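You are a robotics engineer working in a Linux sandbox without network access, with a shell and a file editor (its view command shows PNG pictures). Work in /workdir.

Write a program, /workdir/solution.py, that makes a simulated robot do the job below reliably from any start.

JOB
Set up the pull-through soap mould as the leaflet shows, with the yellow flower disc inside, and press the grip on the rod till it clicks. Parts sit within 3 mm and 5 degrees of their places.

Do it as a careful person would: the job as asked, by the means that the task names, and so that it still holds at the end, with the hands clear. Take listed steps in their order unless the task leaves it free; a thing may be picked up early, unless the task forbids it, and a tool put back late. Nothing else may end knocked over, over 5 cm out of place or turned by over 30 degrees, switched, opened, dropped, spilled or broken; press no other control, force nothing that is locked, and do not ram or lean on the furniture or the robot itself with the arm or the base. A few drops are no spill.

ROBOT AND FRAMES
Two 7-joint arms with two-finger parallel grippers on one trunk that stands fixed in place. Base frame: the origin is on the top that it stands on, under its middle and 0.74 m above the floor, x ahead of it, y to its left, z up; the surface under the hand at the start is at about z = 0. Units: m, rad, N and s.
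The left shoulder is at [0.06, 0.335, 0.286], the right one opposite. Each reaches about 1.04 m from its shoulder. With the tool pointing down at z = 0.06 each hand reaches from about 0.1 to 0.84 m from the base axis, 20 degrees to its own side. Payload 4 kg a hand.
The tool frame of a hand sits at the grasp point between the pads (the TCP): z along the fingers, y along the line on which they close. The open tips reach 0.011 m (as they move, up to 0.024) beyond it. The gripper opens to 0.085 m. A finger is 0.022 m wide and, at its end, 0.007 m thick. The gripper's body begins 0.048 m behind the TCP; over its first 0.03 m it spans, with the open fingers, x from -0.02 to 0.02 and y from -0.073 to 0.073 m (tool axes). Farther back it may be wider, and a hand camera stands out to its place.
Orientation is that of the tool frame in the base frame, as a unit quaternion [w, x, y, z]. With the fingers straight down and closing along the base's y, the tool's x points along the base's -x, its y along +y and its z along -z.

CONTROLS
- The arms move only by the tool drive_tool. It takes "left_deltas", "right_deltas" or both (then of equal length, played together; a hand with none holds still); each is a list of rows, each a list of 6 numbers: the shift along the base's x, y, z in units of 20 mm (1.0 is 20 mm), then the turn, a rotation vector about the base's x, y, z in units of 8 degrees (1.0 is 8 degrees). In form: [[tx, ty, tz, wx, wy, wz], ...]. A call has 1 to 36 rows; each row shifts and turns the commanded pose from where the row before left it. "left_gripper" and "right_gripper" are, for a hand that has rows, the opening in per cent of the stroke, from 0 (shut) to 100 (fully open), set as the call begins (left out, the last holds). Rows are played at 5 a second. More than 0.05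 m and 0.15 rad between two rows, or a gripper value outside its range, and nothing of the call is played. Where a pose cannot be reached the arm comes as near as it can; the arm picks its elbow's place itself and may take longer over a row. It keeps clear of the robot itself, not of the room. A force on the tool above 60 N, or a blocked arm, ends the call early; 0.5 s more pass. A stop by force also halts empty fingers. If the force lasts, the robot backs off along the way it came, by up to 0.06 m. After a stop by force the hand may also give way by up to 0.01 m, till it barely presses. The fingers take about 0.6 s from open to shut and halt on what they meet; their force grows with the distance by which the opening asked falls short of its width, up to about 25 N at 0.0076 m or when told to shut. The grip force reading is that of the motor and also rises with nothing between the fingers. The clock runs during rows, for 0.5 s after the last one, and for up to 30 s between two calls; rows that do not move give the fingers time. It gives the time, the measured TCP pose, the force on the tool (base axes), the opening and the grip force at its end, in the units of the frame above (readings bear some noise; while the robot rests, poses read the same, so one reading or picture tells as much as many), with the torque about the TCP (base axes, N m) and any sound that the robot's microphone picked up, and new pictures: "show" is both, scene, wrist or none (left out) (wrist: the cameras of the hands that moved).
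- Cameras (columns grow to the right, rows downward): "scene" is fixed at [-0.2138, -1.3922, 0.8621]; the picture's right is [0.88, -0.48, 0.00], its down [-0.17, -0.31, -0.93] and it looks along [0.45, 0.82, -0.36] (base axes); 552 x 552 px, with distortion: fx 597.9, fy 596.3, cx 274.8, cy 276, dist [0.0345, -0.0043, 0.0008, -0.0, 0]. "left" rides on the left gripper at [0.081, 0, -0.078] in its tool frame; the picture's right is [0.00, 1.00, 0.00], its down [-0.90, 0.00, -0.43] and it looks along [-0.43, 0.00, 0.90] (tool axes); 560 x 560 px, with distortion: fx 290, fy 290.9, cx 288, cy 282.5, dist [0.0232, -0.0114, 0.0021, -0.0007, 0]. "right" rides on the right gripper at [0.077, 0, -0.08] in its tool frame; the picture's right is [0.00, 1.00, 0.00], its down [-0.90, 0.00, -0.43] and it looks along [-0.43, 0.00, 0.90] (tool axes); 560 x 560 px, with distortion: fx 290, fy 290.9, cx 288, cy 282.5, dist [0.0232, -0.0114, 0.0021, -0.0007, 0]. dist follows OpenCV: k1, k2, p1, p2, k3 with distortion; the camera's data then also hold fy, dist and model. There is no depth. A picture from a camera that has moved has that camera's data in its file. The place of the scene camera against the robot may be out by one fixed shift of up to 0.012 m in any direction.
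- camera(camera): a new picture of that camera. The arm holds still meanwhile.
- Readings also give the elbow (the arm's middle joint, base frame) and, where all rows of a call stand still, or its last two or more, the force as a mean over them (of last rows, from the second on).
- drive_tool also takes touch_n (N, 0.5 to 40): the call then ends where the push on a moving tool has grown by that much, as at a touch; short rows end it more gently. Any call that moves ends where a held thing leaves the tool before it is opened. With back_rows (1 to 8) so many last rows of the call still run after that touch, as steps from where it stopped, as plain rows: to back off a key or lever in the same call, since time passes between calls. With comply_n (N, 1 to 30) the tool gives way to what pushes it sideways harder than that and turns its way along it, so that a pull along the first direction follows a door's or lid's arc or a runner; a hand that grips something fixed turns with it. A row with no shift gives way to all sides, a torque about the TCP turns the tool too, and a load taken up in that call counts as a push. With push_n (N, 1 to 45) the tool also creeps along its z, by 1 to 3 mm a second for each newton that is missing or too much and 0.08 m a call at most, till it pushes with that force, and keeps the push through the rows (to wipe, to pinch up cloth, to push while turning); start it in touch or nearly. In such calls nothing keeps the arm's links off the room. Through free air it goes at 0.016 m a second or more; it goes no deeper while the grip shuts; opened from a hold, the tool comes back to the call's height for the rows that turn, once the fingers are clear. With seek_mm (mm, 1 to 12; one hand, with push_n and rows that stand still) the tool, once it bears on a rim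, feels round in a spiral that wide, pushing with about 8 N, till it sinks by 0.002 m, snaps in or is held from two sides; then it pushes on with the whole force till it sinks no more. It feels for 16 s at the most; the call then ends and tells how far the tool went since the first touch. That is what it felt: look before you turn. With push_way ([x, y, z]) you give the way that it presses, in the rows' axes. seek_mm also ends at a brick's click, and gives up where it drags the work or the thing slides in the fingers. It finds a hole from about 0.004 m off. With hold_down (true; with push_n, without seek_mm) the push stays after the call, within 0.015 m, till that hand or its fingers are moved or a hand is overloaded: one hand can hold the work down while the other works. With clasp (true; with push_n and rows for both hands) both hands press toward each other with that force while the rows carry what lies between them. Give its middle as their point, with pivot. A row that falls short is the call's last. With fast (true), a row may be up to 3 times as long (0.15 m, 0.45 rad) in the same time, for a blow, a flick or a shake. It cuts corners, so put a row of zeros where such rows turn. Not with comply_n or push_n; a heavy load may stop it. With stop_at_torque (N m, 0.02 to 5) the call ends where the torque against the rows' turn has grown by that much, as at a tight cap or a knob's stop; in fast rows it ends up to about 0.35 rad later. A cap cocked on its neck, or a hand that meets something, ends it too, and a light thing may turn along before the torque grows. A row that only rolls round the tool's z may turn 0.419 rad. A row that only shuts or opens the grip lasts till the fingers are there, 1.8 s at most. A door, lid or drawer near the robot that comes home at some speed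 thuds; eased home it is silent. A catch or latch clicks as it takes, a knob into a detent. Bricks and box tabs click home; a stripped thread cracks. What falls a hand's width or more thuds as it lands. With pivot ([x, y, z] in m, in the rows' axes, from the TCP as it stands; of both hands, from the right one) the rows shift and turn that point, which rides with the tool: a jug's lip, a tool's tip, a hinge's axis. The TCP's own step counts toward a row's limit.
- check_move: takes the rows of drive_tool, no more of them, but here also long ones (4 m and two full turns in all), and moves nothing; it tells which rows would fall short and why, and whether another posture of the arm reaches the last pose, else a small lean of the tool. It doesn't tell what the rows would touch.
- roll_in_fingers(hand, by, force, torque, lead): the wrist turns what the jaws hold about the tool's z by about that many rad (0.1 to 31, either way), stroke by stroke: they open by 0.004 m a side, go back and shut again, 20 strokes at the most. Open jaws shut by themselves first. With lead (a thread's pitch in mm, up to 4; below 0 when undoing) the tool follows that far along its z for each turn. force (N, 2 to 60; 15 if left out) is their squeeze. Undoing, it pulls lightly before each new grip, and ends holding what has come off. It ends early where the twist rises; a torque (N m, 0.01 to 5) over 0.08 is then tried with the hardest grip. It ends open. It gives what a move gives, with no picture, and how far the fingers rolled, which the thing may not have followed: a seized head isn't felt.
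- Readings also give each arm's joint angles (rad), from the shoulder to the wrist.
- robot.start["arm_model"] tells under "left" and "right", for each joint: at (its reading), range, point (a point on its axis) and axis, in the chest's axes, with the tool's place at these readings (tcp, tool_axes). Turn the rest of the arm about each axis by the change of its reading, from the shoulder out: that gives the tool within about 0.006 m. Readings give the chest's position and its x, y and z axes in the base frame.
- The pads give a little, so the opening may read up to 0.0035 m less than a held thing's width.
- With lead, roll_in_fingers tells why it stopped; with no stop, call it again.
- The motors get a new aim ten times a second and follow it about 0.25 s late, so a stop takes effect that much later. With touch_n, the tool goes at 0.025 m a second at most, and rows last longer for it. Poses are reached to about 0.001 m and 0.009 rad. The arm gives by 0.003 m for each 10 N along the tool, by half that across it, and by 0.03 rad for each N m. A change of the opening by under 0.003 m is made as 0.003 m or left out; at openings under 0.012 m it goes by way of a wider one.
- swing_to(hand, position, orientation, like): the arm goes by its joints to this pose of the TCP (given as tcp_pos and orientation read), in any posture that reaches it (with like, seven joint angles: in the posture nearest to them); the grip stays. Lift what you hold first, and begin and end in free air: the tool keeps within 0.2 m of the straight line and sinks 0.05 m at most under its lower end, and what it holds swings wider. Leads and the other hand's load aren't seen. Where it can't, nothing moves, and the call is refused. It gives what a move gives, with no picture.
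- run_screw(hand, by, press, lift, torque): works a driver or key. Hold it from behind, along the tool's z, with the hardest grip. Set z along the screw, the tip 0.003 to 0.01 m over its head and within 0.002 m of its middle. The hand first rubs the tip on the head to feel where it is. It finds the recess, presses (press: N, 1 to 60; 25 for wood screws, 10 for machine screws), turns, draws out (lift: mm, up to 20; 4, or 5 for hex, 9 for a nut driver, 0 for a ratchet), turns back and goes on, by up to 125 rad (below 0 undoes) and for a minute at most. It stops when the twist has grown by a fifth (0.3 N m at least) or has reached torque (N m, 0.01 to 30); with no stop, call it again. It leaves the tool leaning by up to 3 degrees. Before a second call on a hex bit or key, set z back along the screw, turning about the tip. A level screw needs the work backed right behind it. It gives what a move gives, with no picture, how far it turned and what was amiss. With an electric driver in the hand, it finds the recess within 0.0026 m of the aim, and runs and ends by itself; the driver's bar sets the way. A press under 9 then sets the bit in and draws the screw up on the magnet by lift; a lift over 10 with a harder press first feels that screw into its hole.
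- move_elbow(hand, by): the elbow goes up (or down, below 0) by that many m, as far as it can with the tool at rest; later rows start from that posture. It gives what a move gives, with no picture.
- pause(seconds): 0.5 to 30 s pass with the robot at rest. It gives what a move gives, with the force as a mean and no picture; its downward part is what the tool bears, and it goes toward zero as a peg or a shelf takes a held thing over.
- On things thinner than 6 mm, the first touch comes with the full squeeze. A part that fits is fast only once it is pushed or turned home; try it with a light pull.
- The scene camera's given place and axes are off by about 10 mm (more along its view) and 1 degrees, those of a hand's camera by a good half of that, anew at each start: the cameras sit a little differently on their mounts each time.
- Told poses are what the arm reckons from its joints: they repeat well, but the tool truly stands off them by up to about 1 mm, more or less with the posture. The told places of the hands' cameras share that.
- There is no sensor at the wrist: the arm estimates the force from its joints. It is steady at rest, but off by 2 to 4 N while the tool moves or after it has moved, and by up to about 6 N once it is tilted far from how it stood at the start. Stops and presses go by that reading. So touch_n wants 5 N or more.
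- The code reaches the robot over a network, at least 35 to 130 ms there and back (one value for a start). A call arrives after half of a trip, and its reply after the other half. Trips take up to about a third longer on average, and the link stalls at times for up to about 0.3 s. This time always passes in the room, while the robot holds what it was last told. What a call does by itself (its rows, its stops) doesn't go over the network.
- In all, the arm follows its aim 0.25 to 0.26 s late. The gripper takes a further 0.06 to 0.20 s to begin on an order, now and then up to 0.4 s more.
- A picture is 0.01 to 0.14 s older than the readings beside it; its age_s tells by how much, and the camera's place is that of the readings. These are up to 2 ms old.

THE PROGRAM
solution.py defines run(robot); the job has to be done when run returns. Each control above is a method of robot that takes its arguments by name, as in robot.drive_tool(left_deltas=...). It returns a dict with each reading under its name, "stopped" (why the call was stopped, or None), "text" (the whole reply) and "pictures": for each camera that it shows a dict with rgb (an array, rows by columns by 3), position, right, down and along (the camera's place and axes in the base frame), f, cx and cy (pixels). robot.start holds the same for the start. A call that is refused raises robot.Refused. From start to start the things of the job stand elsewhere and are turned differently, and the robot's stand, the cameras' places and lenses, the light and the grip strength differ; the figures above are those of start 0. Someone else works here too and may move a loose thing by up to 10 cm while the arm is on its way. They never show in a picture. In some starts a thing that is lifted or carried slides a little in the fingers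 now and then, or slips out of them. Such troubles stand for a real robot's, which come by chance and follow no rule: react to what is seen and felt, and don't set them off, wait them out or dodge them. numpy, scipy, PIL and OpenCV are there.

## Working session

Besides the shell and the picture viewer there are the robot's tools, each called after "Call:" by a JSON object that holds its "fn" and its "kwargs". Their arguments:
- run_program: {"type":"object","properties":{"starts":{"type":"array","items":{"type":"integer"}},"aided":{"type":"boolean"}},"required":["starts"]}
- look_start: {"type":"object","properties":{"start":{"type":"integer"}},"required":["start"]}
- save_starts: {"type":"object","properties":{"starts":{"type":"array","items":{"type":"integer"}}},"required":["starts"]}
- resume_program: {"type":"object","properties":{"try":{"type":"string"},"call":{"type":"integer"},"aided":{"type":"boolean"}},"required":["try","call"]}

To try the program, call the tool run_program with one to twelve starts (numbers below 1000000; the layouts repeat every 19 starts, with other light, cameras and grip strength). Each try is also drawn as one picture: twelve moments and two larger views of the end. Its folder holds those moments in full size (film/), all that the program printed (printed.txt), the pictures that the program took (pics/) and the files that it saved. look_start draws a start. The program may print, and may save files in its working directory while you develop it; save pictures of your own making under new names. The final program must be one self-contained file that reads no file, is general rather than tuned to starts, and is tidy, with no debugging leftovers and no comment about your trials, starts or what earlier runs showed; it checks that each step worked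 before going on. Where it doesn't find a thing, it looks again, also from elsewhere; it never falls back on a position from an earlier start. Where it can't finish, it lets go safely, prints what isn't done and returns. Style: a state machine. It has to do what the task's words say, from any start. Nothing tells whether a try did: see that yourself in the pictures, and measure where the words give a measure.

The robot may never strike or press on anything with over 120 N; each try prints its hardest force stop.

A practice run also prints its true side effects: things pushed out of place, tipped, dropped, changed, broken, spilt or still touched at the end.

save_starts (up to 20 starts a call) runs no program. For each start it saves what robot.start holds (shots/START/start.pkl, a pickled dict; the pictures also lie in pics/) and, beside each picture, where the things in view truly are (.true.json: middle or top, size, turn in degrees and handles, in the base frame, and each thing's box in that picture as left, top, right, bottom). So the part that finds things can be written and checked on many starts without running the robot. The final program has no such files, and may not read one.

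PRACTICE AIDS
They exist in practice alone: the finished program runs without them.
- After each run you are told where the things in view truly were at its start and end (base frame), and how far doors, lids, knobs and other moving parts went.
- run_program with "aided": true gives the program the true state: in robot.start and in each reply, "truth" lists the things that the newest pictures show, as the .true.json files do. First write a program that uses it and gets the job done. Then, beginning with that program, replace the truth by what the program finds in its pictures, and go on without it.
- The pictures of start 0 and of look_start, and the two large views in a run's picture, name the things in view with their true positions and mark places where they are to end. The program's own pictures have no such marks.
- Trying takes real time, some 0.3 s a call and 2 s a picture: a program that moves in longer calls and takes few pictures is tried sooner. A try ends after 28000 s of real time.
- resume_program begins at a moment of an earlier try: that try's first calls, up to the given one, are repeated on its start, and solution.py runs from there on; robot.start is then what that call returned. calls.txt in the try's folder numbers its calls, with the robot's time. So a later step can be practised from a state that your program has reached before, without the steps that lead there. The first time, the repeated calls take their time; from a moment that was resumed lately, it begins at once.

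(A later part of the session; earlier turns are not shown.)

View /workdir/v/a.png

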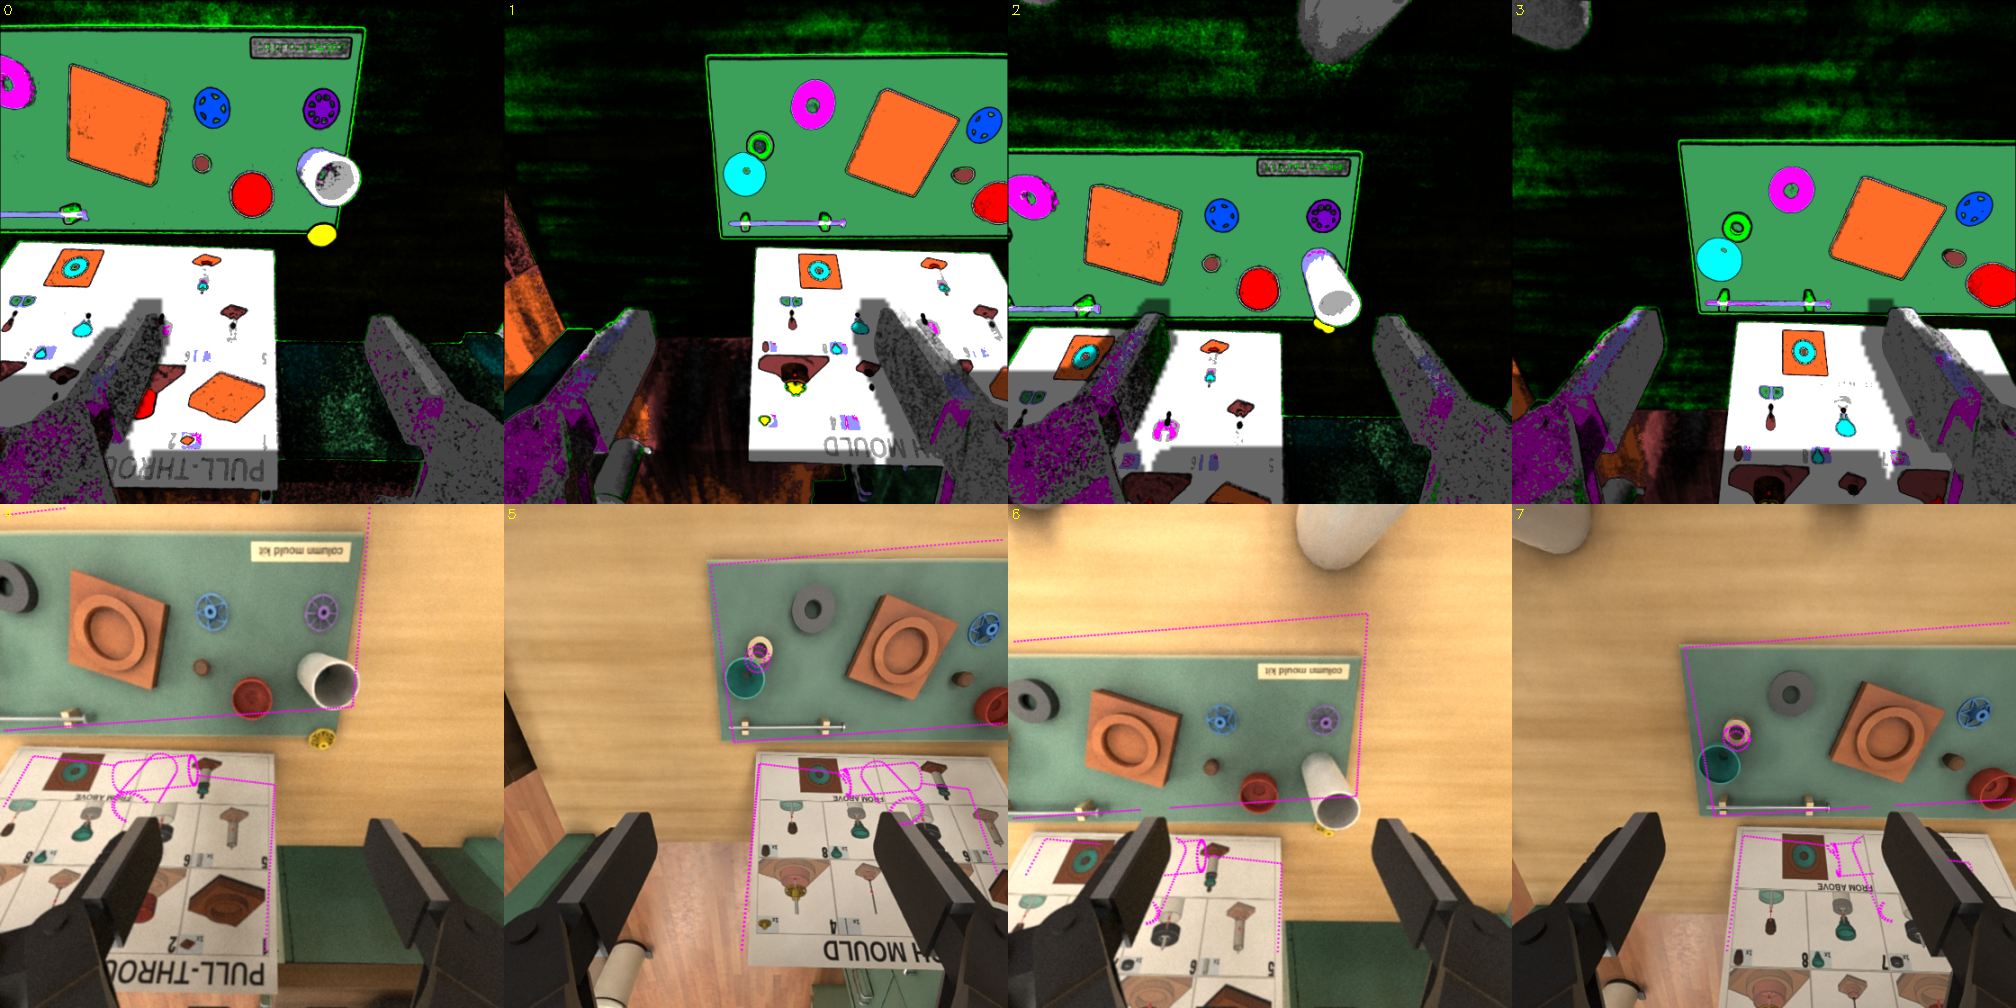

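```bash
cd /workdir; ls; wc -l src/*.py; cat src/a_base.py src/b_shapes.py
```

```text
__pycache__
build.py
colours.pkl
colours2.pkl
core.py
dev2.py
devlib.py
dv.py
kin.py
mont.py
pics
refs.pkl
runs
shots
show_truth.py
solution.py
spy.py
src
start0
t1.py
t10.py
t2.py
t3.py
t4.py
t5.py
t6.py
t7.py
t8.py
t9.py
tri.py
v
  221 src/a_base.py
  120 src/b_shapes.py
  244 src/c_fit.py
   97 src/d_find.py
  195 src/e_plan.py
   91 src/f_hand.py
   72 src/g_cell.py
 1040 total
import contextlib
import itertools

import cv2
import numpy as np
from scipy.spatial.transform import Rotation

MM = 0.001
UP = np.array([0.0, 0.0, 1.0])
SIDES = ("left", "right")


# ----------------------------------------------------------------------------
# Poses (4 x 4 matrices in the base frame)
# ----------------------------------------------------------------------------

def unit(v):
    return v / np.maximum(np.linalg.norm(v, axis=-1, keepdims=True), 1e-12)


def norm(v):
    return float(np.linalg.norm(v))


def rotation(vector):
    return cv2.Rodrigues(np.asarray(vector, float))[0]


def rotation_vector(matrix):
    return Rotation.from_matrix(matrix).as_rotvec()


def about(axis, degrees):
    return rotation(np.eye(3)["xyz".index(axis)] * np.radians(degrees))


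def pose(position=(0, 0, 0), axes=None):
    t = np.eye(4)
    t[:3, 3] = position
    if axes is not None:
        t[:3, :3] = axes
    return t


def inverse(t):
    return pose(-t[:3, :3].T @ t[:3, 3], t[:3, :3].T)


def apply(t, points):
    return np.asarray(points) @ t[:3, :3].T + t[:3, 3]


def shifted(t, by):
    return pose(t[:3, 3] + by, t[:3, :3])


def swing(a, b):
    """The shortest rotation that takes direction a to direction b."""
    axis = np.cross(a, b)
    if norm(axis) < 1e-9:
        return np.eye(3) if a @ b > 0 else rotation(np.pi * unit(np.cross(a, a[[1, 2, 0]] + [0.1, 0.2, 0.4])))
    return rotation(unit(axis) * np.arctan2(norm(axis), a @ b))


def angle(a, b):
    return float(np.degrees(np.arctan2(norm(np.cross(a, b)), a @ b)))


def heading(degrees):
    return np.array([np.cos(np.radians(degrees)), np.sin(np.radians(degrees)), 0.0])


def bearing(v):
    return float(np.degrees(np.arctan2(v[1], v[0])))


def leaning(azimuth, lean):
    """Tool axes with the camera toward azimuth and the hand leaning that way."""
    return about("z", azimuth) @ about("y", lean) @ np.diag([1.0, -1.0, -1.0])


# ----------------------------------------------------------------------------
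# The robot's shape and kinematics
# ----------------------------------------------------------------------------

STROKE = 0.085
CAMERA_PLACE = np.array([0.077, 0.0, -0.08])
CAMERA_VIEW = np.array([-0.431, 0.0, 0.902])


def fingertip(opening):
    """How far the fingertips reach beyond the TCP at this opening."""
    return np.sqrt(0.0575 ** 2 - (opening / 2 - 0.0057) ** 2) - 0.033


def hand_boxes(opening):
    """The hand as boxes (pose in the tool frame, half sizes); the two pads come first."""
    def box(centre, half):
        return pose(centre), np.array(half)

    def bar(a, b, width, thickness):
        a, b = np.array(a), np.array(b)
        return pose((a + b) / 2, swing(UP, unit(b - a))), np.array([width, thickness, norm(b - a) / 2])

    w, tip = opening / 2, fingertip(opening)
    knuckle = np.arctan2(-0.0061, 0.0315) + 0.8 * (1 - opening / STROKE)
    y, z = 0.0306 + 0.032 * np.cos(knuckle), -0.0835 + 0.032 * np.sin(knuckle)
    boxes = [box((0, s * (w + 0.00375), tip - 0.019), (0.011, 0.00375, 0.019)) for s in (1, -1)]
    for s in (1, -1):
        boxes += [box((0, s * (w + 0.0105), tip - 0.032), (0.009, 0.0035, 0.017)),
                  box((0, s * (w + 0.0165), tip - 0.048), (0.0135, 0.0145, 0.009)),
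                  bar((0, s * 0.0132, -0.0775), (0, s * (w + 0.0075), tip - 0.041), 0.0195, 0.006),
                  bar((0, s * y, z - 0.005), (0, s * (w + 0.0255), tip - 0.047), 0.012, 0.0065),
                  bar((0, s * 0.0306, -0.0835), (0, s * y, z), 0.012, 0.007)]
    return boxes + [box((0, 0, -0.059), (0.014, 0.022, 0.011)),
                    box((0, 0, -0.083), (0.016, 0.04, 0.015)),
                    box((0, 0, -0.121), (0.0375, 0.0375, 0.024)),
                    box((-0.041, 0, -0.1), (0.011, 0.018, 0.017)),
                    (pose((0.075, 0, -0.094), about("y", -25.5)), np.array([0.014, 0.02, 0.014])),
                    bar((0.08, 0, -0.095), (0.035, 0, -0.12), 0.006, 0.006),
                    box((0.05, 0, -0.153), (0.022, 0.046, 0.014))]


def box_points(frame, half, pitch):
    """Points on the surface of a box."""
    steps = [np.linspace(-h, h, int(np.ceil(2 * h / pitch)) + 1) for h in half]
    grid = np.array(list(itertools.product(*steps)))
    return apply(frame, grid[(np.abs(grid) >= half - 1e-9).any(axis=1)])


class Kinematics:
    """Forward and inverse kinematics of one arm, for many postures at a time."""

    def __init__(self, start, side):
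        model = start["arm_model"][side]
        chest = pose(start["chest position"], np.array(start["chest axes"]).T)
        self.rest = np.array(model["at"])
        self.limits = np.array(model["range"])
        self.points = apply(chest, model["point"])
        self.axes = unit(np.array(model["axis"]) @ chest[:3, :3].T)
        self.tool = chest @ pose(model["tcp"], Rotation.from_matrix(np.array(model["tool_axes"]).T).as_matrix())
        self.skew = np.array([np.cross(np.eye(3), a) for a in self.axes])
        tool, points, axes = (a[0] for a in self.forward(np.zeros((1, 7))))
        self.shoulder = np.r_[points[0, :2], points[1, 2]]
        self.lengths = np.diff([points[1, 2], points[3, 2], points[5, 2], tool[2, 3]])
        self.signs = np.sign(np.r_[axes[::2, 2], axes[1::2, 1]])[[0, 4, 1, 5, 2, 6, 3]]
        self.zero_axes = tool[:3, :3]

    def forward(self, q):
        """Tool poses, and a point and the axis of each joint."""
        d = (q - self.rest)[:, :, None, None]
        turns = np.eye(3) + np.sin(d) * self.skew + (1 - np.cos(d)) * (self.skew @ self.skew)
        r, t = np.broadcast_to(np.eye(3), (len(q), 3, 3)), np.zeros((len(q), 3))
        points, axes = np.empty((len(q), 7, 3)), np.empty((len(q), 7, 3))
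        for i in range(7):
            points[:, i], axes[:, i] = r @ self.points[i] + t, r @ self.axes[i]
            r = r @ turns[:, i]
            t = points[:, i] - r @ self.points[i]
        tool = np.tile(np.eye(4), (len(q), 1, 1))
        tool[:, :3, :3], tool[:, :3, 3] = r @ self.tool[:3, :3], r @ self.tool[:3, 3] + t
        return tool, points, axes

    def follow(self, q, goals, rounds=4):
        """Postures at the goals by the least joint motion, as the arm itself moves."""
        for _ in range(rounds):
            tool, points, axes = self.forward(q)
            turn = Rotation.from_matrix(goals[:, :3, :3] @ tool[:, :3, :3].transpose(0, 2, 1)).as_rotvec()
            error = np.hstack([goals[:, :3, 3] - tool[:, :3, 3], turn])
            jt = np.concatenate([np.cross(axes, tool[:, None, :3, 3] - points), axes], axis=2)
            q = q + (jt @ np.linalg.solve(jt.transpose(0, 2, 1) @ jt + 1e-5 * np.eye(6), error[..., None]))[..., 0]
        return q, np.abs(error).max(axis=1) < 0.002

    def slack(self, q):
        """The least distance of any joint from the ends of its range."""
        return np.minimum(q - self.limits[:, 0], self.limits[:, 1] - q).min(axis=-1)

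    def solve(self, goals, swivels=(0, -15, 15, -30, 30, -50, 50)):
        """Postures for tool poses, taking shoulder and wrist as ball joints.

        Gives the postures that lie within the joints' ranges, the index of the
        goal of each, and by how many degrees its elbow is swung from the top.
        """
        upper, fore, hand = self.lengths
        index, swivel = (a.ravel() for a in np.meshgrid(np.arange(len(goals)), swivels, indexing="ij"))
        reach = goals[index, :3, 3] - hand * goals[index, :3, 2] - self.shoulder
        span = np.linalg.norm(reach, axis=1, keepdims=True)
        along = reach / span
        top = unit(UP - along * along[:, 2:])
        out = top * np.cos(np.radians(swivel))[:, None] + np.cross(along, top) * np.sin(np.radians(swivel))[:, None]
        foot = (upper ** 2 - fore ** 2 + span ** 2) / (2 * span)
        elbow = foot * along + np.sqrt(np.maximum(upper ** 2 - foot ** 2, 0)) * out
        z = unit(elbow)
        y = unit(np.cross(out, along))
        arm = np.stack([np.cross(y, z), y, z], axis=2)
        z = unit(reach - elbow)
        forearm = np.stack([np.cross(y, z), y, z], axis=2)
        bend = np.arccos(np.clip(np.sum(arm[:, :, 2] * z, axis=1), -1, 1))
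        wrist = forearm.transpose(0, 2, 1) @ goals[index, :3, :3] @ self.zero_axes.T

        def ball(m, s):
            return np.stack([np.arctan2(s * m[:, 1, 2], s * m[:, 0, 2]), s * np.arccos(np.clip(m[:, 2, 2], -1, 1)),
                             np.arctan2(s * m[:, 2, 1], -s * m[:, 2, 0])], axis=1)

        q = np.vstack([np.hstack([ball(arm, a), bend[:, None], ball(wrist, b)])
                       for a in (1, -1) for b in (1, -1)]) * self.signs
        good = (self.slack(q) > 0.05) & np.tile(span[:, 0] < upper + fore - 0.01, 4)
        return q[good], np.tile(index, 4)[good], np.tile(swivel, 4)[good]

    def links(self, q):
        """Tool poses, and the arm from the shoulder to the flange as balls (centres, radii)."""
        tool, p, a = self.forward(q)
        flange = tool[:, :3, 3] - 0.17 * tool[:, :3, 2]

        def chain(u, v, n):
            return [u + (v - u) * k / n for k in range(1, n)]

        balls = (chain(p[:, 1], p[:, 3], 8) + [p[:, 3] + 0.03 * a[:, 3], p[:, 3] - 0.03 * a[:, 3]]
                 + chain(p[:, 3], p[:, 5], 7) + [p[:, 5] + 0.025 * a[:, 5], p[:, 5] - 0.025 * a[:, 5]]
                 + chain(p[:, 5], flange, 4) + [flange])
        radii = np.array([0.058] * 7 + [0.058] * 2 + [0.052] * 6 + [0.047] * 2 + [0.052, 0.048, 0.044, 0.044])
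        return tool, np.stack(balls, axis=1), radii


# ----------------------------------------------------------------------------
# The things' shapes and colours
# ----------------------------------------------------------------------------

def box_entry(origin, rays, half):
    """The multiple of each ray at which it enters a box about zero; infinite where it misses."""
    a, b = (-half - origin) / (rays + 1e-12), (half - origin) / (rays + 1e-12)
    enter, leave = np.minimum(a, b).max(axis=-1), np.maximum(a, b).min(axis=-1)
    return np.where((enter < leave) & (enter > 0), enter, np.inf)


class Shape:
    """A solid turned about z from outlines of (radius, height), and a plate between two corners; all in mm."""

    def __init__(self, *outlines, plate=None):
        rings = [np.array(o, float) * MM for o in outlines] or [np.zeros((0, 2))]
        self.a = np.vstack(rings)
        self.b = np.vstack([np.roll(r, -1, axis=0) for r in rings])
        self.plate = None if plate is None else np.array(plate) * MM
        self.skin = self.surface(0.015, 12)
        self.height, self.radius = self.skin[:, 2].max(), np.hypot(*self.skin[:, :2].T).max()

    def surface(self, pitch, spokes, inset=0.0):
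        """Points on the outer walls and the plate, so many m inside them."""
        ring = np.array([heading(a) for a in np.arange(spokes) * 360 / spokes])
        points = [ring * (r - min(inset, r)) + z * UP for a, b in zip(self.a, self.b) if b[1] > a[1]
                  for r, z in np.linspace(a, b, int((b[1] - a[1]) / pitch) + 2)]
        if self.plate is not None:
            half = np.ptp(self.plate, axis=0) / 2
            points.append(box_points(pose(self.plate.mean(axis=0)), np.maximum(half - inset, 0), max(pitch, half.max() / 6)))
        return np.vstack(points)

    def hit(self, origin, rays):
        """The least multiple of each ray from the origin that meets the solid."""
        (r0, z0), (r1, z1) = self.a.T, self.b.T
        dr, dz = r1 - r0, z1 - z0
        flat = np.abs(dz) < 1e-9
        slope = dr / np.where(flat, 1, dz)
        at_origin = r0 + slope * (origin[2] - z0)
        d = rays[:, :, None]
        a = d[:, 0] ** 2 + d[:, 1] ** 2 - (slope * d[:, 2]) ** 2
        b = origin[0] * d[:, 0] + origin[1] * d[:, 1] - at_origin * slope * d[:, 2]
        c = origin[0] ** 2 + origin[1] ** 2 - at_origin ** 2
        with np.errstate(invalid="ignore", divide="ignore"):
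            root = np.sqrt(b * b - a * c)
            t = np.where(flat, (z0 - origin[2]) / d[:, 2], np.stack([(-b - root) / a, (-b + root) / a]))
            share = np.where(flat, (np.hypot(origin[0] + t * d[:, 0], origin[1] + t * d[:, 1]) - r0) / dr,
                             (origin[2] + t * d[:, 2] - z0) / dz)
        first = np.where((share >= 0) & (share <= 1) & (t > 0), t, np.inf).min(axis=(0, 2), initial=np.inf)
        if self.plate is not None:
            first = np.minimum(first, box_entry(origin - self.plate.mean(axis=0), rays, np.ptp(self.plate, axis=0) / 2))
        return first

    def edges(self, eye, pitch):
        """Points and tangents of the creases and contours that an eye at this place sees."""
        points, tangents = [], []

        def line(u, v):
            n = int(norm(v - u) / pitch)
            points.append(u + (v - u) * ((np.arange(n) + 0.5) / max(n, 1))[:, None])
            tangents.append(np.tile(unit(v - u), (n, 1)))

        for (r, z), (r1, z1) in zip(self.a, self.b):
            if r > 0:
                t = np.linspace(0, 2 * np.pi, max(8, int(2 * np.pi * r / pitch)), endpoint=False)
                points.append(np.stack([r * np.cos(t), r * np.sin(t), np.full(len(t), z)], axis=1))
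                tangents.append(np.stack([-np.sin(t), np.cos(t), 0 * t], axis=1))
            if z1 > z:
                cosine = (r + (r1 - r) / (z1 - z) * (eye[2] - z)) / max(np.hypot(*eye[:2]), 1e-9)
                for side in (-1, 1) if abs(cosine) < 1 else ():
                    out = heading(bearing(eye) + side * np.degrees(np.arccos(cosine)))
                    line(r * out + z * UP, r1 * out + z1 * UP)
        if self.plate is not None:
            for u, v in itertools.combinations(np.array(list(itertools.product(*self.plate.T))), 2):
                if (u == v).sum() == 2:
                    line(u, v)
        points, tangents = np.vstack(points), np.vstack(tangents)
        distance = np.linalg.norm(points - eye, axis=1)
        seen = self.hit(eye, (points - eye) / distance[:, None]) > distance - 0.3 * MM
        return points[seen], tangents[seen]


DISC = Shape([(3.4, 0), (7.5, 0), (7.5, 17), (3.4, 17)], [(19.2, 0), (21.5, 0), (21.5, 3), (19.2, 3)])
SHAPES = {
    "foot": Shape([(0, 26), (29.5, 26), (30.6, 38), (42.3, 38), (42.3, 26), (0, 25)][::-1],
                  plate=[(-55, -55, 4), (55, 55, 26)]),
    "cap": Shape([(0, 0), (28.4, 0), (28.5, 28), (26.6, 28), (25.5, 7), (8.6, 7), (8.6, 3.5), (0, 3.5)]),
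    "rod": Shape([(0, 0), (7.8, 0), (8, 4), (3, 4), (3, 183.7), (1.7, 186), (0, 186)]),
    "disc": DISC,
    "pipe": Shape([(22.5, 0), (24.9, 0), (24.9, 120), (22.5, 120)]),
    "collar": Shape([(26, 0), (28.7, 0), (28.7, 17), (11.7, 17), (10.4, 13), (26, 13)]),
    "spout": Shape([(7.5, 0), (10, 0), (10, 16.5), (14.9, 16.5), (28, 37.6), (28, 47), (26, 47), (26, 38), (7.5, 16.5)]),
    "grip": Shape([(4.5, 0), (8, 0), (11, 12), (11, 21), (8, 25), (0, 25), (0, 15), (3.2, 15), (3.2, 2)]),
    "star": DISC,
    "wheel": DISC,
    "ring": Shape([(10.7, 0), (18.4, 0), (18.4, 16), (10.7, 16)]),
    "board": Shape(plate=[(-130, -290, 8.6), (130, 290, 9)]),
    "leaflet": Shape(plate=[(0, -210, 0), (0.4, 210, 325)]),
}
BOARD_TOP = 0.009
LEAFLET_SLOPE = 35.5

# Each colour is a stretch in (log red/green, log blue/green), with its width and its range of log brightness.
COLOURS = {
    "foot": ((0.36, -0.23), (0.65, -0.6), 0.05, (3, 6)),
    "cap": ((0.62, -0.1), (1.3, -0.3), 0.1, (2, 6)),
    "rod": ((-0.01, 0.0), (-0.07, -0.04), 0.04, (4.1, 6)),
    "disc": ((0.14, -0.65), (0.27, -1.9), 0.09, (3, 6)),
    "pipe": ((0.0, -0.05), (0.06, -0.14), 0.04, (3.4, 6)),
    "collar": ((-0.01, 0.01), (-0.06, -0.02), 0.03, (2, 4.65)),
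    "spout": ((-0.5, -0.1), (-1.3, -0.1), 0.09, (2, 6)),
    "grip": ((0.22, -0.16), (0.28, -0.27), 0.03, (3, 4.55)),
    "star": ((-0.28, 0.2), (-0.9, 0.6), 0.09, (3, 6)),
    "wheel": ((0.08, 0.25), (0.4, 0.8), 0.09, (3, 6)),
    "ring": ((0.1, -0.22), (0.12, -0.28), 0.025, (3.8, 6)),
    "board": ((-0.235, -0.1), (-0.205, -0.1), 0.04, (3.5, 6)),
    "leaflet": ((0.0, -0.04), (0.04, -0.08), 0.04, (4.5, 6)),
}
```

```bash
cd /workdir; cat src/c_fit.py src/d_find.py
```

```text
# ----------------------------------------------------------------------------
# Pictures, and fitting shapes to their edges
# ----------------------------------------------------------------------------

class Lens:
    """What a camera's data leave out: how it truly sits on its mount, and its colour cast."""

    def __init__(self):
        self.mount, self.cast = np.eye(4), np.zeros(2)


class View:
    """A hand camera's picture; screens are the poses and half sizes of boxes that hide things."""

    def __init__(self, picture, lens, screens):
        self.image = picture["rgb"].astype(np.float32)
        axes = np.stack([picture[k] for k in ("right", "down", "along")], axis=1)
        self.told = pose(picture["position"], Rotation.from_matrix(axes).as_matrix())
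        self.matrix = np.array([[picture["f"], 0, picture["cx"]], [0, picture["fy"], picture["cy"]], [0, 0, 1]])
        self.distortion = np.array(picture["dist"], float)
        self.lens, self.screens, self.shift = lens, screens, np.zeros(3)
        logs = np.log(cv2.GaussianBlur(self.image, (0, 0), 0.8) + 8)
        self.tint, self.brightness = logs[..., ::2] - logs[..., 1:2], logs.mean(axis=2)
        self.likenesses = {}

    @property
    def pose(self):
        return shifted(self.told @ self.lens.mount, self.shift)

    def project(self, points):
        """Pixels of points; those far outside the field of view land outside the picture."""
        local = apply(inverse(self.pose), points)
        x, y = np.moveaxis(np.clip(local[..., :2] / np.maximum(local[..., 2:], 1e-6), -1.6, 1.6), -1, 0)
        k1, k2, p1, p2, k3 = self.distortion
        r = x * x + y * y
        gain = 1 + np.minimum(r, 2.5) * (k1 + np.minimum(r, 2.5) * (k2 + np.minimum(r, 2.5) * k3))
        bent = np.stack([x * gain + 2 * p1 * x * y + p2 * (r + 2 * x * x),
                         y * gain + p1 * (r + 2 * y * y) + 2 * p2 * x * y], axis=-1)
        return bent * np.diag(self.matrix)[:2] + self.matrix[:2, 2]

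    def rays(self, pixels):
        flat = cv2.undistortPoints(np.array(pixels, float).reshape(-1, 1, 2), self.matrix, self.distortion)[:, 0]
        return unit(np.c_[flat, np.ones(len(flat))]) @ self.pose[:3, :3].T

    def within(self, pixels, margin=0):
        return ((pixels >= margin) & (pixels <= np.array(self.image.shape[1::-1]) - 1 - margin)).all(axis=-1)

    def hidden(self, points, others=()):
        """Which points lie behind a screen or behind one of the other bodies."""
        eye = self.pose[:3, 3]
        rays, distance = unit(points - eye), np.linalg.norm(points - eye, axis=1)
        covered = np.zeros(len(points), bool)

        def passing(middle, radius):
            return np.flatnonzero(rays @ (middle - eye) >= np.sqrt(max(norm(middle - eye) ** 2 - radius ** 2, 0))
                                  - 9 * (norm(middle - eye) < radius))

        for frame, half in zip(*self.screens):
            near = passing(frame[:3, 3], norm(half))
            if len(near):
                covered[near] |= box_entry((eye - frame[:3, 3]) @ frame[:3, :3], rays[near] @ frame[:3, :3], half) < distance[near]
        for body in others:
            near = passing(body.middle, np.hypot(body.shape.radius, body.shape.height / 2))
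            if len(near):
                covered[near] |= body.shape.hit(apply(inverse(body.pose), eye), rays[near] @ body.pose[:3, :3]) < distance[near] - MM
        return covered

    def likeness(self, name):
        """How much each pixel has the thing's colour, from 0 to 1."""
        if name not in self.likenesses:
            a, b, width, (darkest, brightest) = (np.array(v, np.float32) for v in COLOURS[name])
            offset = self.tint - (self.lens.cast + a).astype(np.float32)
            share = np.clip(offset @ (b - a) / ((b - a) @ (b - a)), 0, 1)
            square = ((offset - share[..., None] * (b - a)) ** 2).sum(axis=2) / (width ** 2 + 2 * np.exp(-2 * self.brightness))
            beyond = np.maximum(np.maximum(darkest - self.brightness, self.brightness - brightest), 0) / 0.15
            self.likenesses[name] = np.minimum(1.3 * np.exp(-(square + beyond ** 2) / 2), 1)
        return self.likenesses[name]

    def balance(self):
        """Take the camera's colour cast from the kit's board, if enough of it shows."""
        green = np.mean(COLOURS["board"][:2], axis=0)
        pixels = np.mgrid[0:self.image.shape[1]:4, 0:self.image.shape[0]:4].reshape(2, -1).T
        below = self.rays(pixels)[:, 2] < -0.8
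        tints, cast = self.tint[pixels[below, 1], pixels[below, 0]] - green, np.zeros(2)
        for width in (0.15, 0.08, 0.05):
            near = np.linalg.norm(tints - cast, axis=1) < width
            if near.sum() < 300:
                return
            cast = np.median(tints[near], axis=0)
        self.lens.cast = cast


def sample(image, pixels):
    flat = pixels.reshape(len(pixels), -1, 2).astype(np.float32)
    values = cv2.remap(image, flat, None, cv2.INTER_LINEAR, borderMode=cv2.BORDER_REPLICATE)
    return values.reshape(pixels.shape[:-1] + image.shape[2:])


class Body:
    """A shape at a pose, with a prior: where it is expected, and how surely along and about which axes."""

    def __init__(self, name, where, spread=(30, 30, 30), swing_spread=(30, 30, 30), axes=None):
        self.name, self.shape, self.pose = name, SHAPES[name], where.copy()
        self.support, self.seen = 0.0, 0
        self.expect(spread, swing_spread, axes)

    def expect(self, spread, swing_spread, axes=None):
        """Take the present pose as the expected one, give or take so many mm and degrees."""
        axes = np.eye(3) if axes is None else axes
        self.expected = self.pose.copy()
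        self.certainty = np.zeros((6, 6))
        self.certainty[:3, :3] = axes / (np.array(spread) * MM) ** 2 @ axes.T
        self.certainty[3:, 3:] = axes / np.radians(swing_spread) ** 2 @ axes.T
        return self

    @property
    def place(self):
        return self.pose[:3, 3]

    @property
    def axis(self):
        return self.pose[:3, 2]

    @property
    def tilt(self):
        return angle(self.axis, UP)

    @property
    def middle(self):
        return self.at(self.shape.height / 2)

    def at(self, height):
        return self.place + height * self.axis

    def edges(self, view, others=(), pitch=3.0):
        """The visible edge points, their pixels and normals, and the pixels that they move per m."""
        eye = view.pose[:3, 3]
        distance = norm(self.middle - eye)
        if not view.within(view.project(apply(self.pose, self.shape.skin))).any():
            return None
        points, tangents = self.shape.edges(apply(inverse(self.pose), eye), pitch * distance / view.matrix[0, 0])
        points, tangents = apply(self.pose, points), tangents @ self.pose[:3, :3].T
        moved = view.project(points + 1e-4 * np.vstack([np.zeros(3), np.eye(3)])[:, None])
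        pixels, slopes = moved[0], (moved[1:] - moved[0]) / 1e-4
        along = np.einsum("nk,knj->nj", tangents, slopes)
        normals = unit(along)[:, ::-1] * [1, -1]
        keep = view.within(pixels, 4) & (np.linalg.norm(along, axis=1) * distance > 0.15 * view.matrix[0, 0])
        keep[keep] = ~view.hidden(points[keep], [b for b in others if b.name != self.name])
        if keep.sum() < 8:
            return None
        return points[keep], pixels[keep], normals[keep], np.einsum("nj,knj->nk", normals, slopes)[keep]

    def match(self, view, pixels, normals, reach):
        """Along each normal, the offset in pixels of the picture's matching edge, and its weight from 0 to 1.

        An edge has to show the body's colour on the sides where the body lies.
        With a long reach, all points first vote on a common shift.
        """
        steps = np.arange(-reach - 2, reach + 2.01, 0.5)
        line = pixels[:, None] + normals[:, None] * steps[:, None]
        aside = (normals[:, ::-1] * [1, -1])[:, None, None] * np.array([-1.2, 0, 1.2])[:, None]
        colours = sample(view.image, line[:, :, None] + aside).mean(axis=2)
        slope = np.linalg.norm(colours[:, 4:-2] - colours[:, 2:-4], axis=2) / (25 + colours.mean(axis=(1, 2)))[:, None]
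        before, here, after = slope[:, :-2], slope[:, 1:-1], slope[:, 2:]
        steps = steps[4:-4]

        like = sample(view.likeness(self.name), line)
        rays = view.rays(np.vstack([pixels - 1.5 * normals, pixels + 1.5 * normals])) @ self.pose[:3, :3]
        inside = np.isfinite(self.shape.hit(apply(inverse(self.pose), view.pose[:3, 3]), rays)).reshape(2, -1, 1)
        like = np.stack([np.maximum(like[:, :-8], like[:, 1:-7]), np.maximum(like[:, 8:], like[:, 7:-1])])
        agreement = np.where(inside, 0.3 + 0.7 * like, 1 - 0.7 * like).prod(axis=0)
        clear = np.where((here >= before) & (here > after), np.clip((here - 0.015) / 0.07, 0, 1), 0) * agreement

        common = np.zeros(len(pixels))
        if reach > 3:
            shifts = np.mgrid[-reach:reach + 1, -reach:reach + 1].reshape(2, -1).T
            shifts = shifts[np.linalg.norm(shifts, axis=1) <= reach]
            blurred = cv2.blur(cv2.dilate(clear, np.ones((1, 3))), (3, 1))
            columns = np.round(2 * (normals @ shifts.T + reach)).astype(int)
            votes = np.take_along_axis(blurred, columns, axis=1).sum(axis=0)
            common = normals @ shifts[np.argmax(votes * (1 - 0.2 * np.linalg.norm(shifts, axis=1) / reach))]
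        window = min(reach, 3)
        merit = clear * (0.15 + here) * np.exp(-((steps - common[:, None]) / window) ** 2)
        best = np.arange(len(pixels)), merit.argmax(axis=1)
        bend = np.minimum(before[best] - 2 * here[best] + after[best], -1e-9)
        offset = steps[best[1]] + np.clip(0.25 * (before[best] - after[best]) / bend, -0.25, 0.25)
        return offset, clear[best] / (1 + ((offset - common) / (0.35 * window)) ** 2)


def fit(bodies, views, reaches=(5, 3, 2, 2), others=(), lenses=(), play=0.0):
    """Move the bodies till their edges lie on those of the views.

    The mounts of the given lenses are corrected along with them, and each view
    may shift by about play (m). Each body's support becomes the share of its
    visible edges that was found.
    """
    first_view, first_mount = 6 * len(bodies), 6 * len(bodies) + 3 * len(views)
    size = first_mount + 6 * len(lenses)
    for reach in reaches:
        matrix, vector = np.zeros((size, size)), np.zeros(size)

        def prior(first, certainty, error):
            span = slice(first, first + len(error))
            matrix[span, span] += certainty
            vector[span] += certainty @ error

        for i, body in enumerate(bodies):
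            prior(6 * i, body.certainty, np.r_[body.expected[:3, 3] - body.place,
                                               rotation_vector(body.expected[:3, :3] @ body.pose[:3, :3].T)])
            found = [np.zeros(0)]
            for j, view in enumerate(views):
                edges = body.edges(view, [*bodies, *others], 3 if reach <= 3 else 4.5)
                if edges is None:
                    continue
                points, pixels, normals, slopes = edges
                offset, weight = body.match(view, pixels, normals, reach)
                found.append(weight)
                weight = weight * weight.mean()
                columns = [np.arange(6) + 6 * i, np.arange(3) + first_view + 3 * j]
                blocks = [slopes, np.cross(points - body.place, slopes), -slopes]
                if view.lens in lenses:
                    camera = view.pose
                    columns.append(np.arange(6) + first_mount + 6 * lenses.index(view.lens))
                    blocks += [-slopes @ camera[:3, :3], -np.cross(points - camera[:3, 3], slopes) @ camera[:3, :3]]
                columns, jacobian = np.concatenate(columns), np.hstack(blocks)
                matrix[np.ix_(columns, columns)] += jacobian.T * weight @ jacobian
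                vector[columns] += jacobian.T @ (weight * offset)
            found = np.concatenate(found)
            body.support, body.seen = found.sum() / max(len(found), 20), len(found)
        for j, view in enumerate(views):
            prior(first_view + 3 * j, np.eye(3) / max(play, 1e-6) ** 2, -view.shift * (play > 0))
        for k, lens in enumerate(lenses):
            prior(first_mount + 6 * k, np.diag(1 / np.repeat([6 * MM, 0.012], 3) ** 2),
                  -np.r_[lens.mount[:3, 3], rotation_vector(lens.mount[:3, :3])])
        step = np.linalg.solve(matrix, vector)
        for i, body in enumerate(bodies):
            body.pose = pose(body.place + step[6 * i:6 * i + 3], rotation(step[6 * i + 3:6 * i + 6]) @ body.pose[:3, :3])
        for j, view in enumerate(views):
            view.shift = view.shift + step[first_view + 3 * j:][:3]
        for k, lens in enumerate(lenses):
            change = step[first_mount + 6 * k:][:6]
            lens.mount = lens.mount @ pose(change[:3], rotation(change[3:]))


# ----------------------------------------------------------------------------
# Finding things
# ----------------------------------------------------------------------------

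BENCH = ((0.04, -0.44), (0.66, 0.68))
# The tilts, in degrees, at which each thing can come to rest.
RESTS = {"cap": (0, 90, 180), "rod": (90,), "disc": (0, 20, 135, 180), "pipe": (0, 90), "collar": (0, 20, 90, 180),
         "spout": (0, 63, 180), "grip": (0, 82, 180)}


def attitudes(name):
    """The ways in which a thing may stand or lie, in groups that look alike."""
    if name in ("board", "leaflet"):
        return [[about("z", yaw) @ about("y", LEAFLET_SLOPE * (name == "leaflet")) for yaw in range(-8, 9, 4)]]
    if name == "foot":
        return [[about("z", yaw) for yaw in range(0, 90, 10)]]
    step = {"rod": 5, "pipe": 12}.get(name, 30)
    return [[about("z", yaw) @ about("y", tilt) for yaw in range(0, 360 if tilt % 180 else 1, step)]
            for tilt in RESTS.get(name, (0,))]


def colour_maps(name, views):
    """For each view, how much each pixel speaks for the thing (1) or against it (-1); 0 where the robot is in the way."""
    maps = []
    for view in views:
        if not hasattr(view, "clear"):
            height, width = view.image.shape[:2]
            rays = view.rays(np.mgrid[2:height:4, 2:width:4][::-1].reshape(2, -1).T)
            eye = view.pose[:3, 3]
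            clear = (rays[:, 2] < -0.1) & ~view.hidden(eye + rays * ((0.03 - eye[2]) / np.minimum(rays[:, 2], -0.1))[:, None])
            view.clear = cv2.resize(clear.reshape(-1, (width + 1) // 4).astype(np.float32), (width, height))
            view.clear[[0, -1]] = view.clear[:, [0, -1]] = 0
        maps.append((2 * view.likeness(name) - 1) * view.clear)
    return maps


def guesses(name, views, count, area=BENCH):
    """Poses at which the thing's colour fills its shape in the views; so many for each way of resting."""
    shape, maps = SHAPES[name], colour_maps(name, views)
    flat = name in ("board", "leaflet")
    pitch = 0.02 if flat else 0.003 if name == "rod" else 0.005
    grid = np.mgrid[area[0][0]:area[1][0]:pitch, area[0][1]:area[1][1]:pitch, 0:1].reshape(3, -1).T
    points = shape.surface(0.012, 6, 0.003 if name == "rod" else 0.001) - UP * shape.height / 2
    points = np.unique(points.round(3), axis=0)
    spread = [cv2.dilate(m, np.ones((5, 5) if name == "rod" else (15, 15))) for m in maps]

    def votes(images, places):
        chunks = np.array_split(places, len(places) // 30000 + 1)
        return np.concatenate([sum(sample(image, view.project(chunk)).mean(axis=1) for image, view in zip(images, views))
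                               for chunk in chunks])

    found = []
    for group in attitudes(name):
        resting = 0 if name == "foot" else -((shape.skin - UP * shape.height / 2) @ group[0].T)[:, 2].min()
        heights = [shape.height / 2 * group[0][2, 2]] if flat else max(resting, 0.019 * (name == "foot")) + np.array([0.007, 0.025])
        middles = np.vstack([grid + UP * height for height in heights])
        if not flat:
            strength = votes(spread, middles[:, None])
            likely = np.argsort(-strength)[:900 if len(group) < 40 else 500]
            middles = middles[likely[strength[likely] > 0]]
        if not len(middles):
            continue
        scores = np.array([votes(maps, middles[:, None] + points @ axes.T) for axes in group])
        for _ in range(count):
            turn, place = np.unravel_index(scores.argmax(), scores.shape)
            if scores[turn, place] < -0.6 * len(views):
                break
            found.append(pose(middles[place] - group[turn][:, 2] * shape.height / 2, group[turn]))
            near = np.linalg.norm(middles - middles[place], axis=1) < max(0.02, shape.height / 4)
            alike = np.array([axes[:, 2] @ group[turn][:, 2] > 0.5 for axes in group])
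            scores[np.ix_(alike, near)] = -np.inf
    return found


def best_views(body, views, count):
    """The views that show most of the body."""
    points = apply(body.pose, body.shape.skin[::5])

    def merit(view):
        return (view.within(view.project(points), 5) & ~view.hidden(points)).mean() / norm(view.pose[:3, 3] - body.middle) ** 0.5

    return sorted(views, key=merit, reverse=True)[:count]


def find(name, views, others=(), area=BENCH):
    """The thing as the views show it, or None."""
    trials = [Body(name, where, (12, 12, 12), (15, 15, 15)) for where in guesses(name, views, 4 if name == "rod" else 2, area)]
    for reaches, kept in (((9, 5, 3), 3), ((4, 3, 2, 2), 1)):
        for body in trials:
            fit([body], best_views(body, views, 4), reaches, others)
        trials = sorted(trials, key=lambda body: -body.support)[:kept]
    return trials[0] if trials and trials[0].support > FOUND else None


FOUND = 0.35
```

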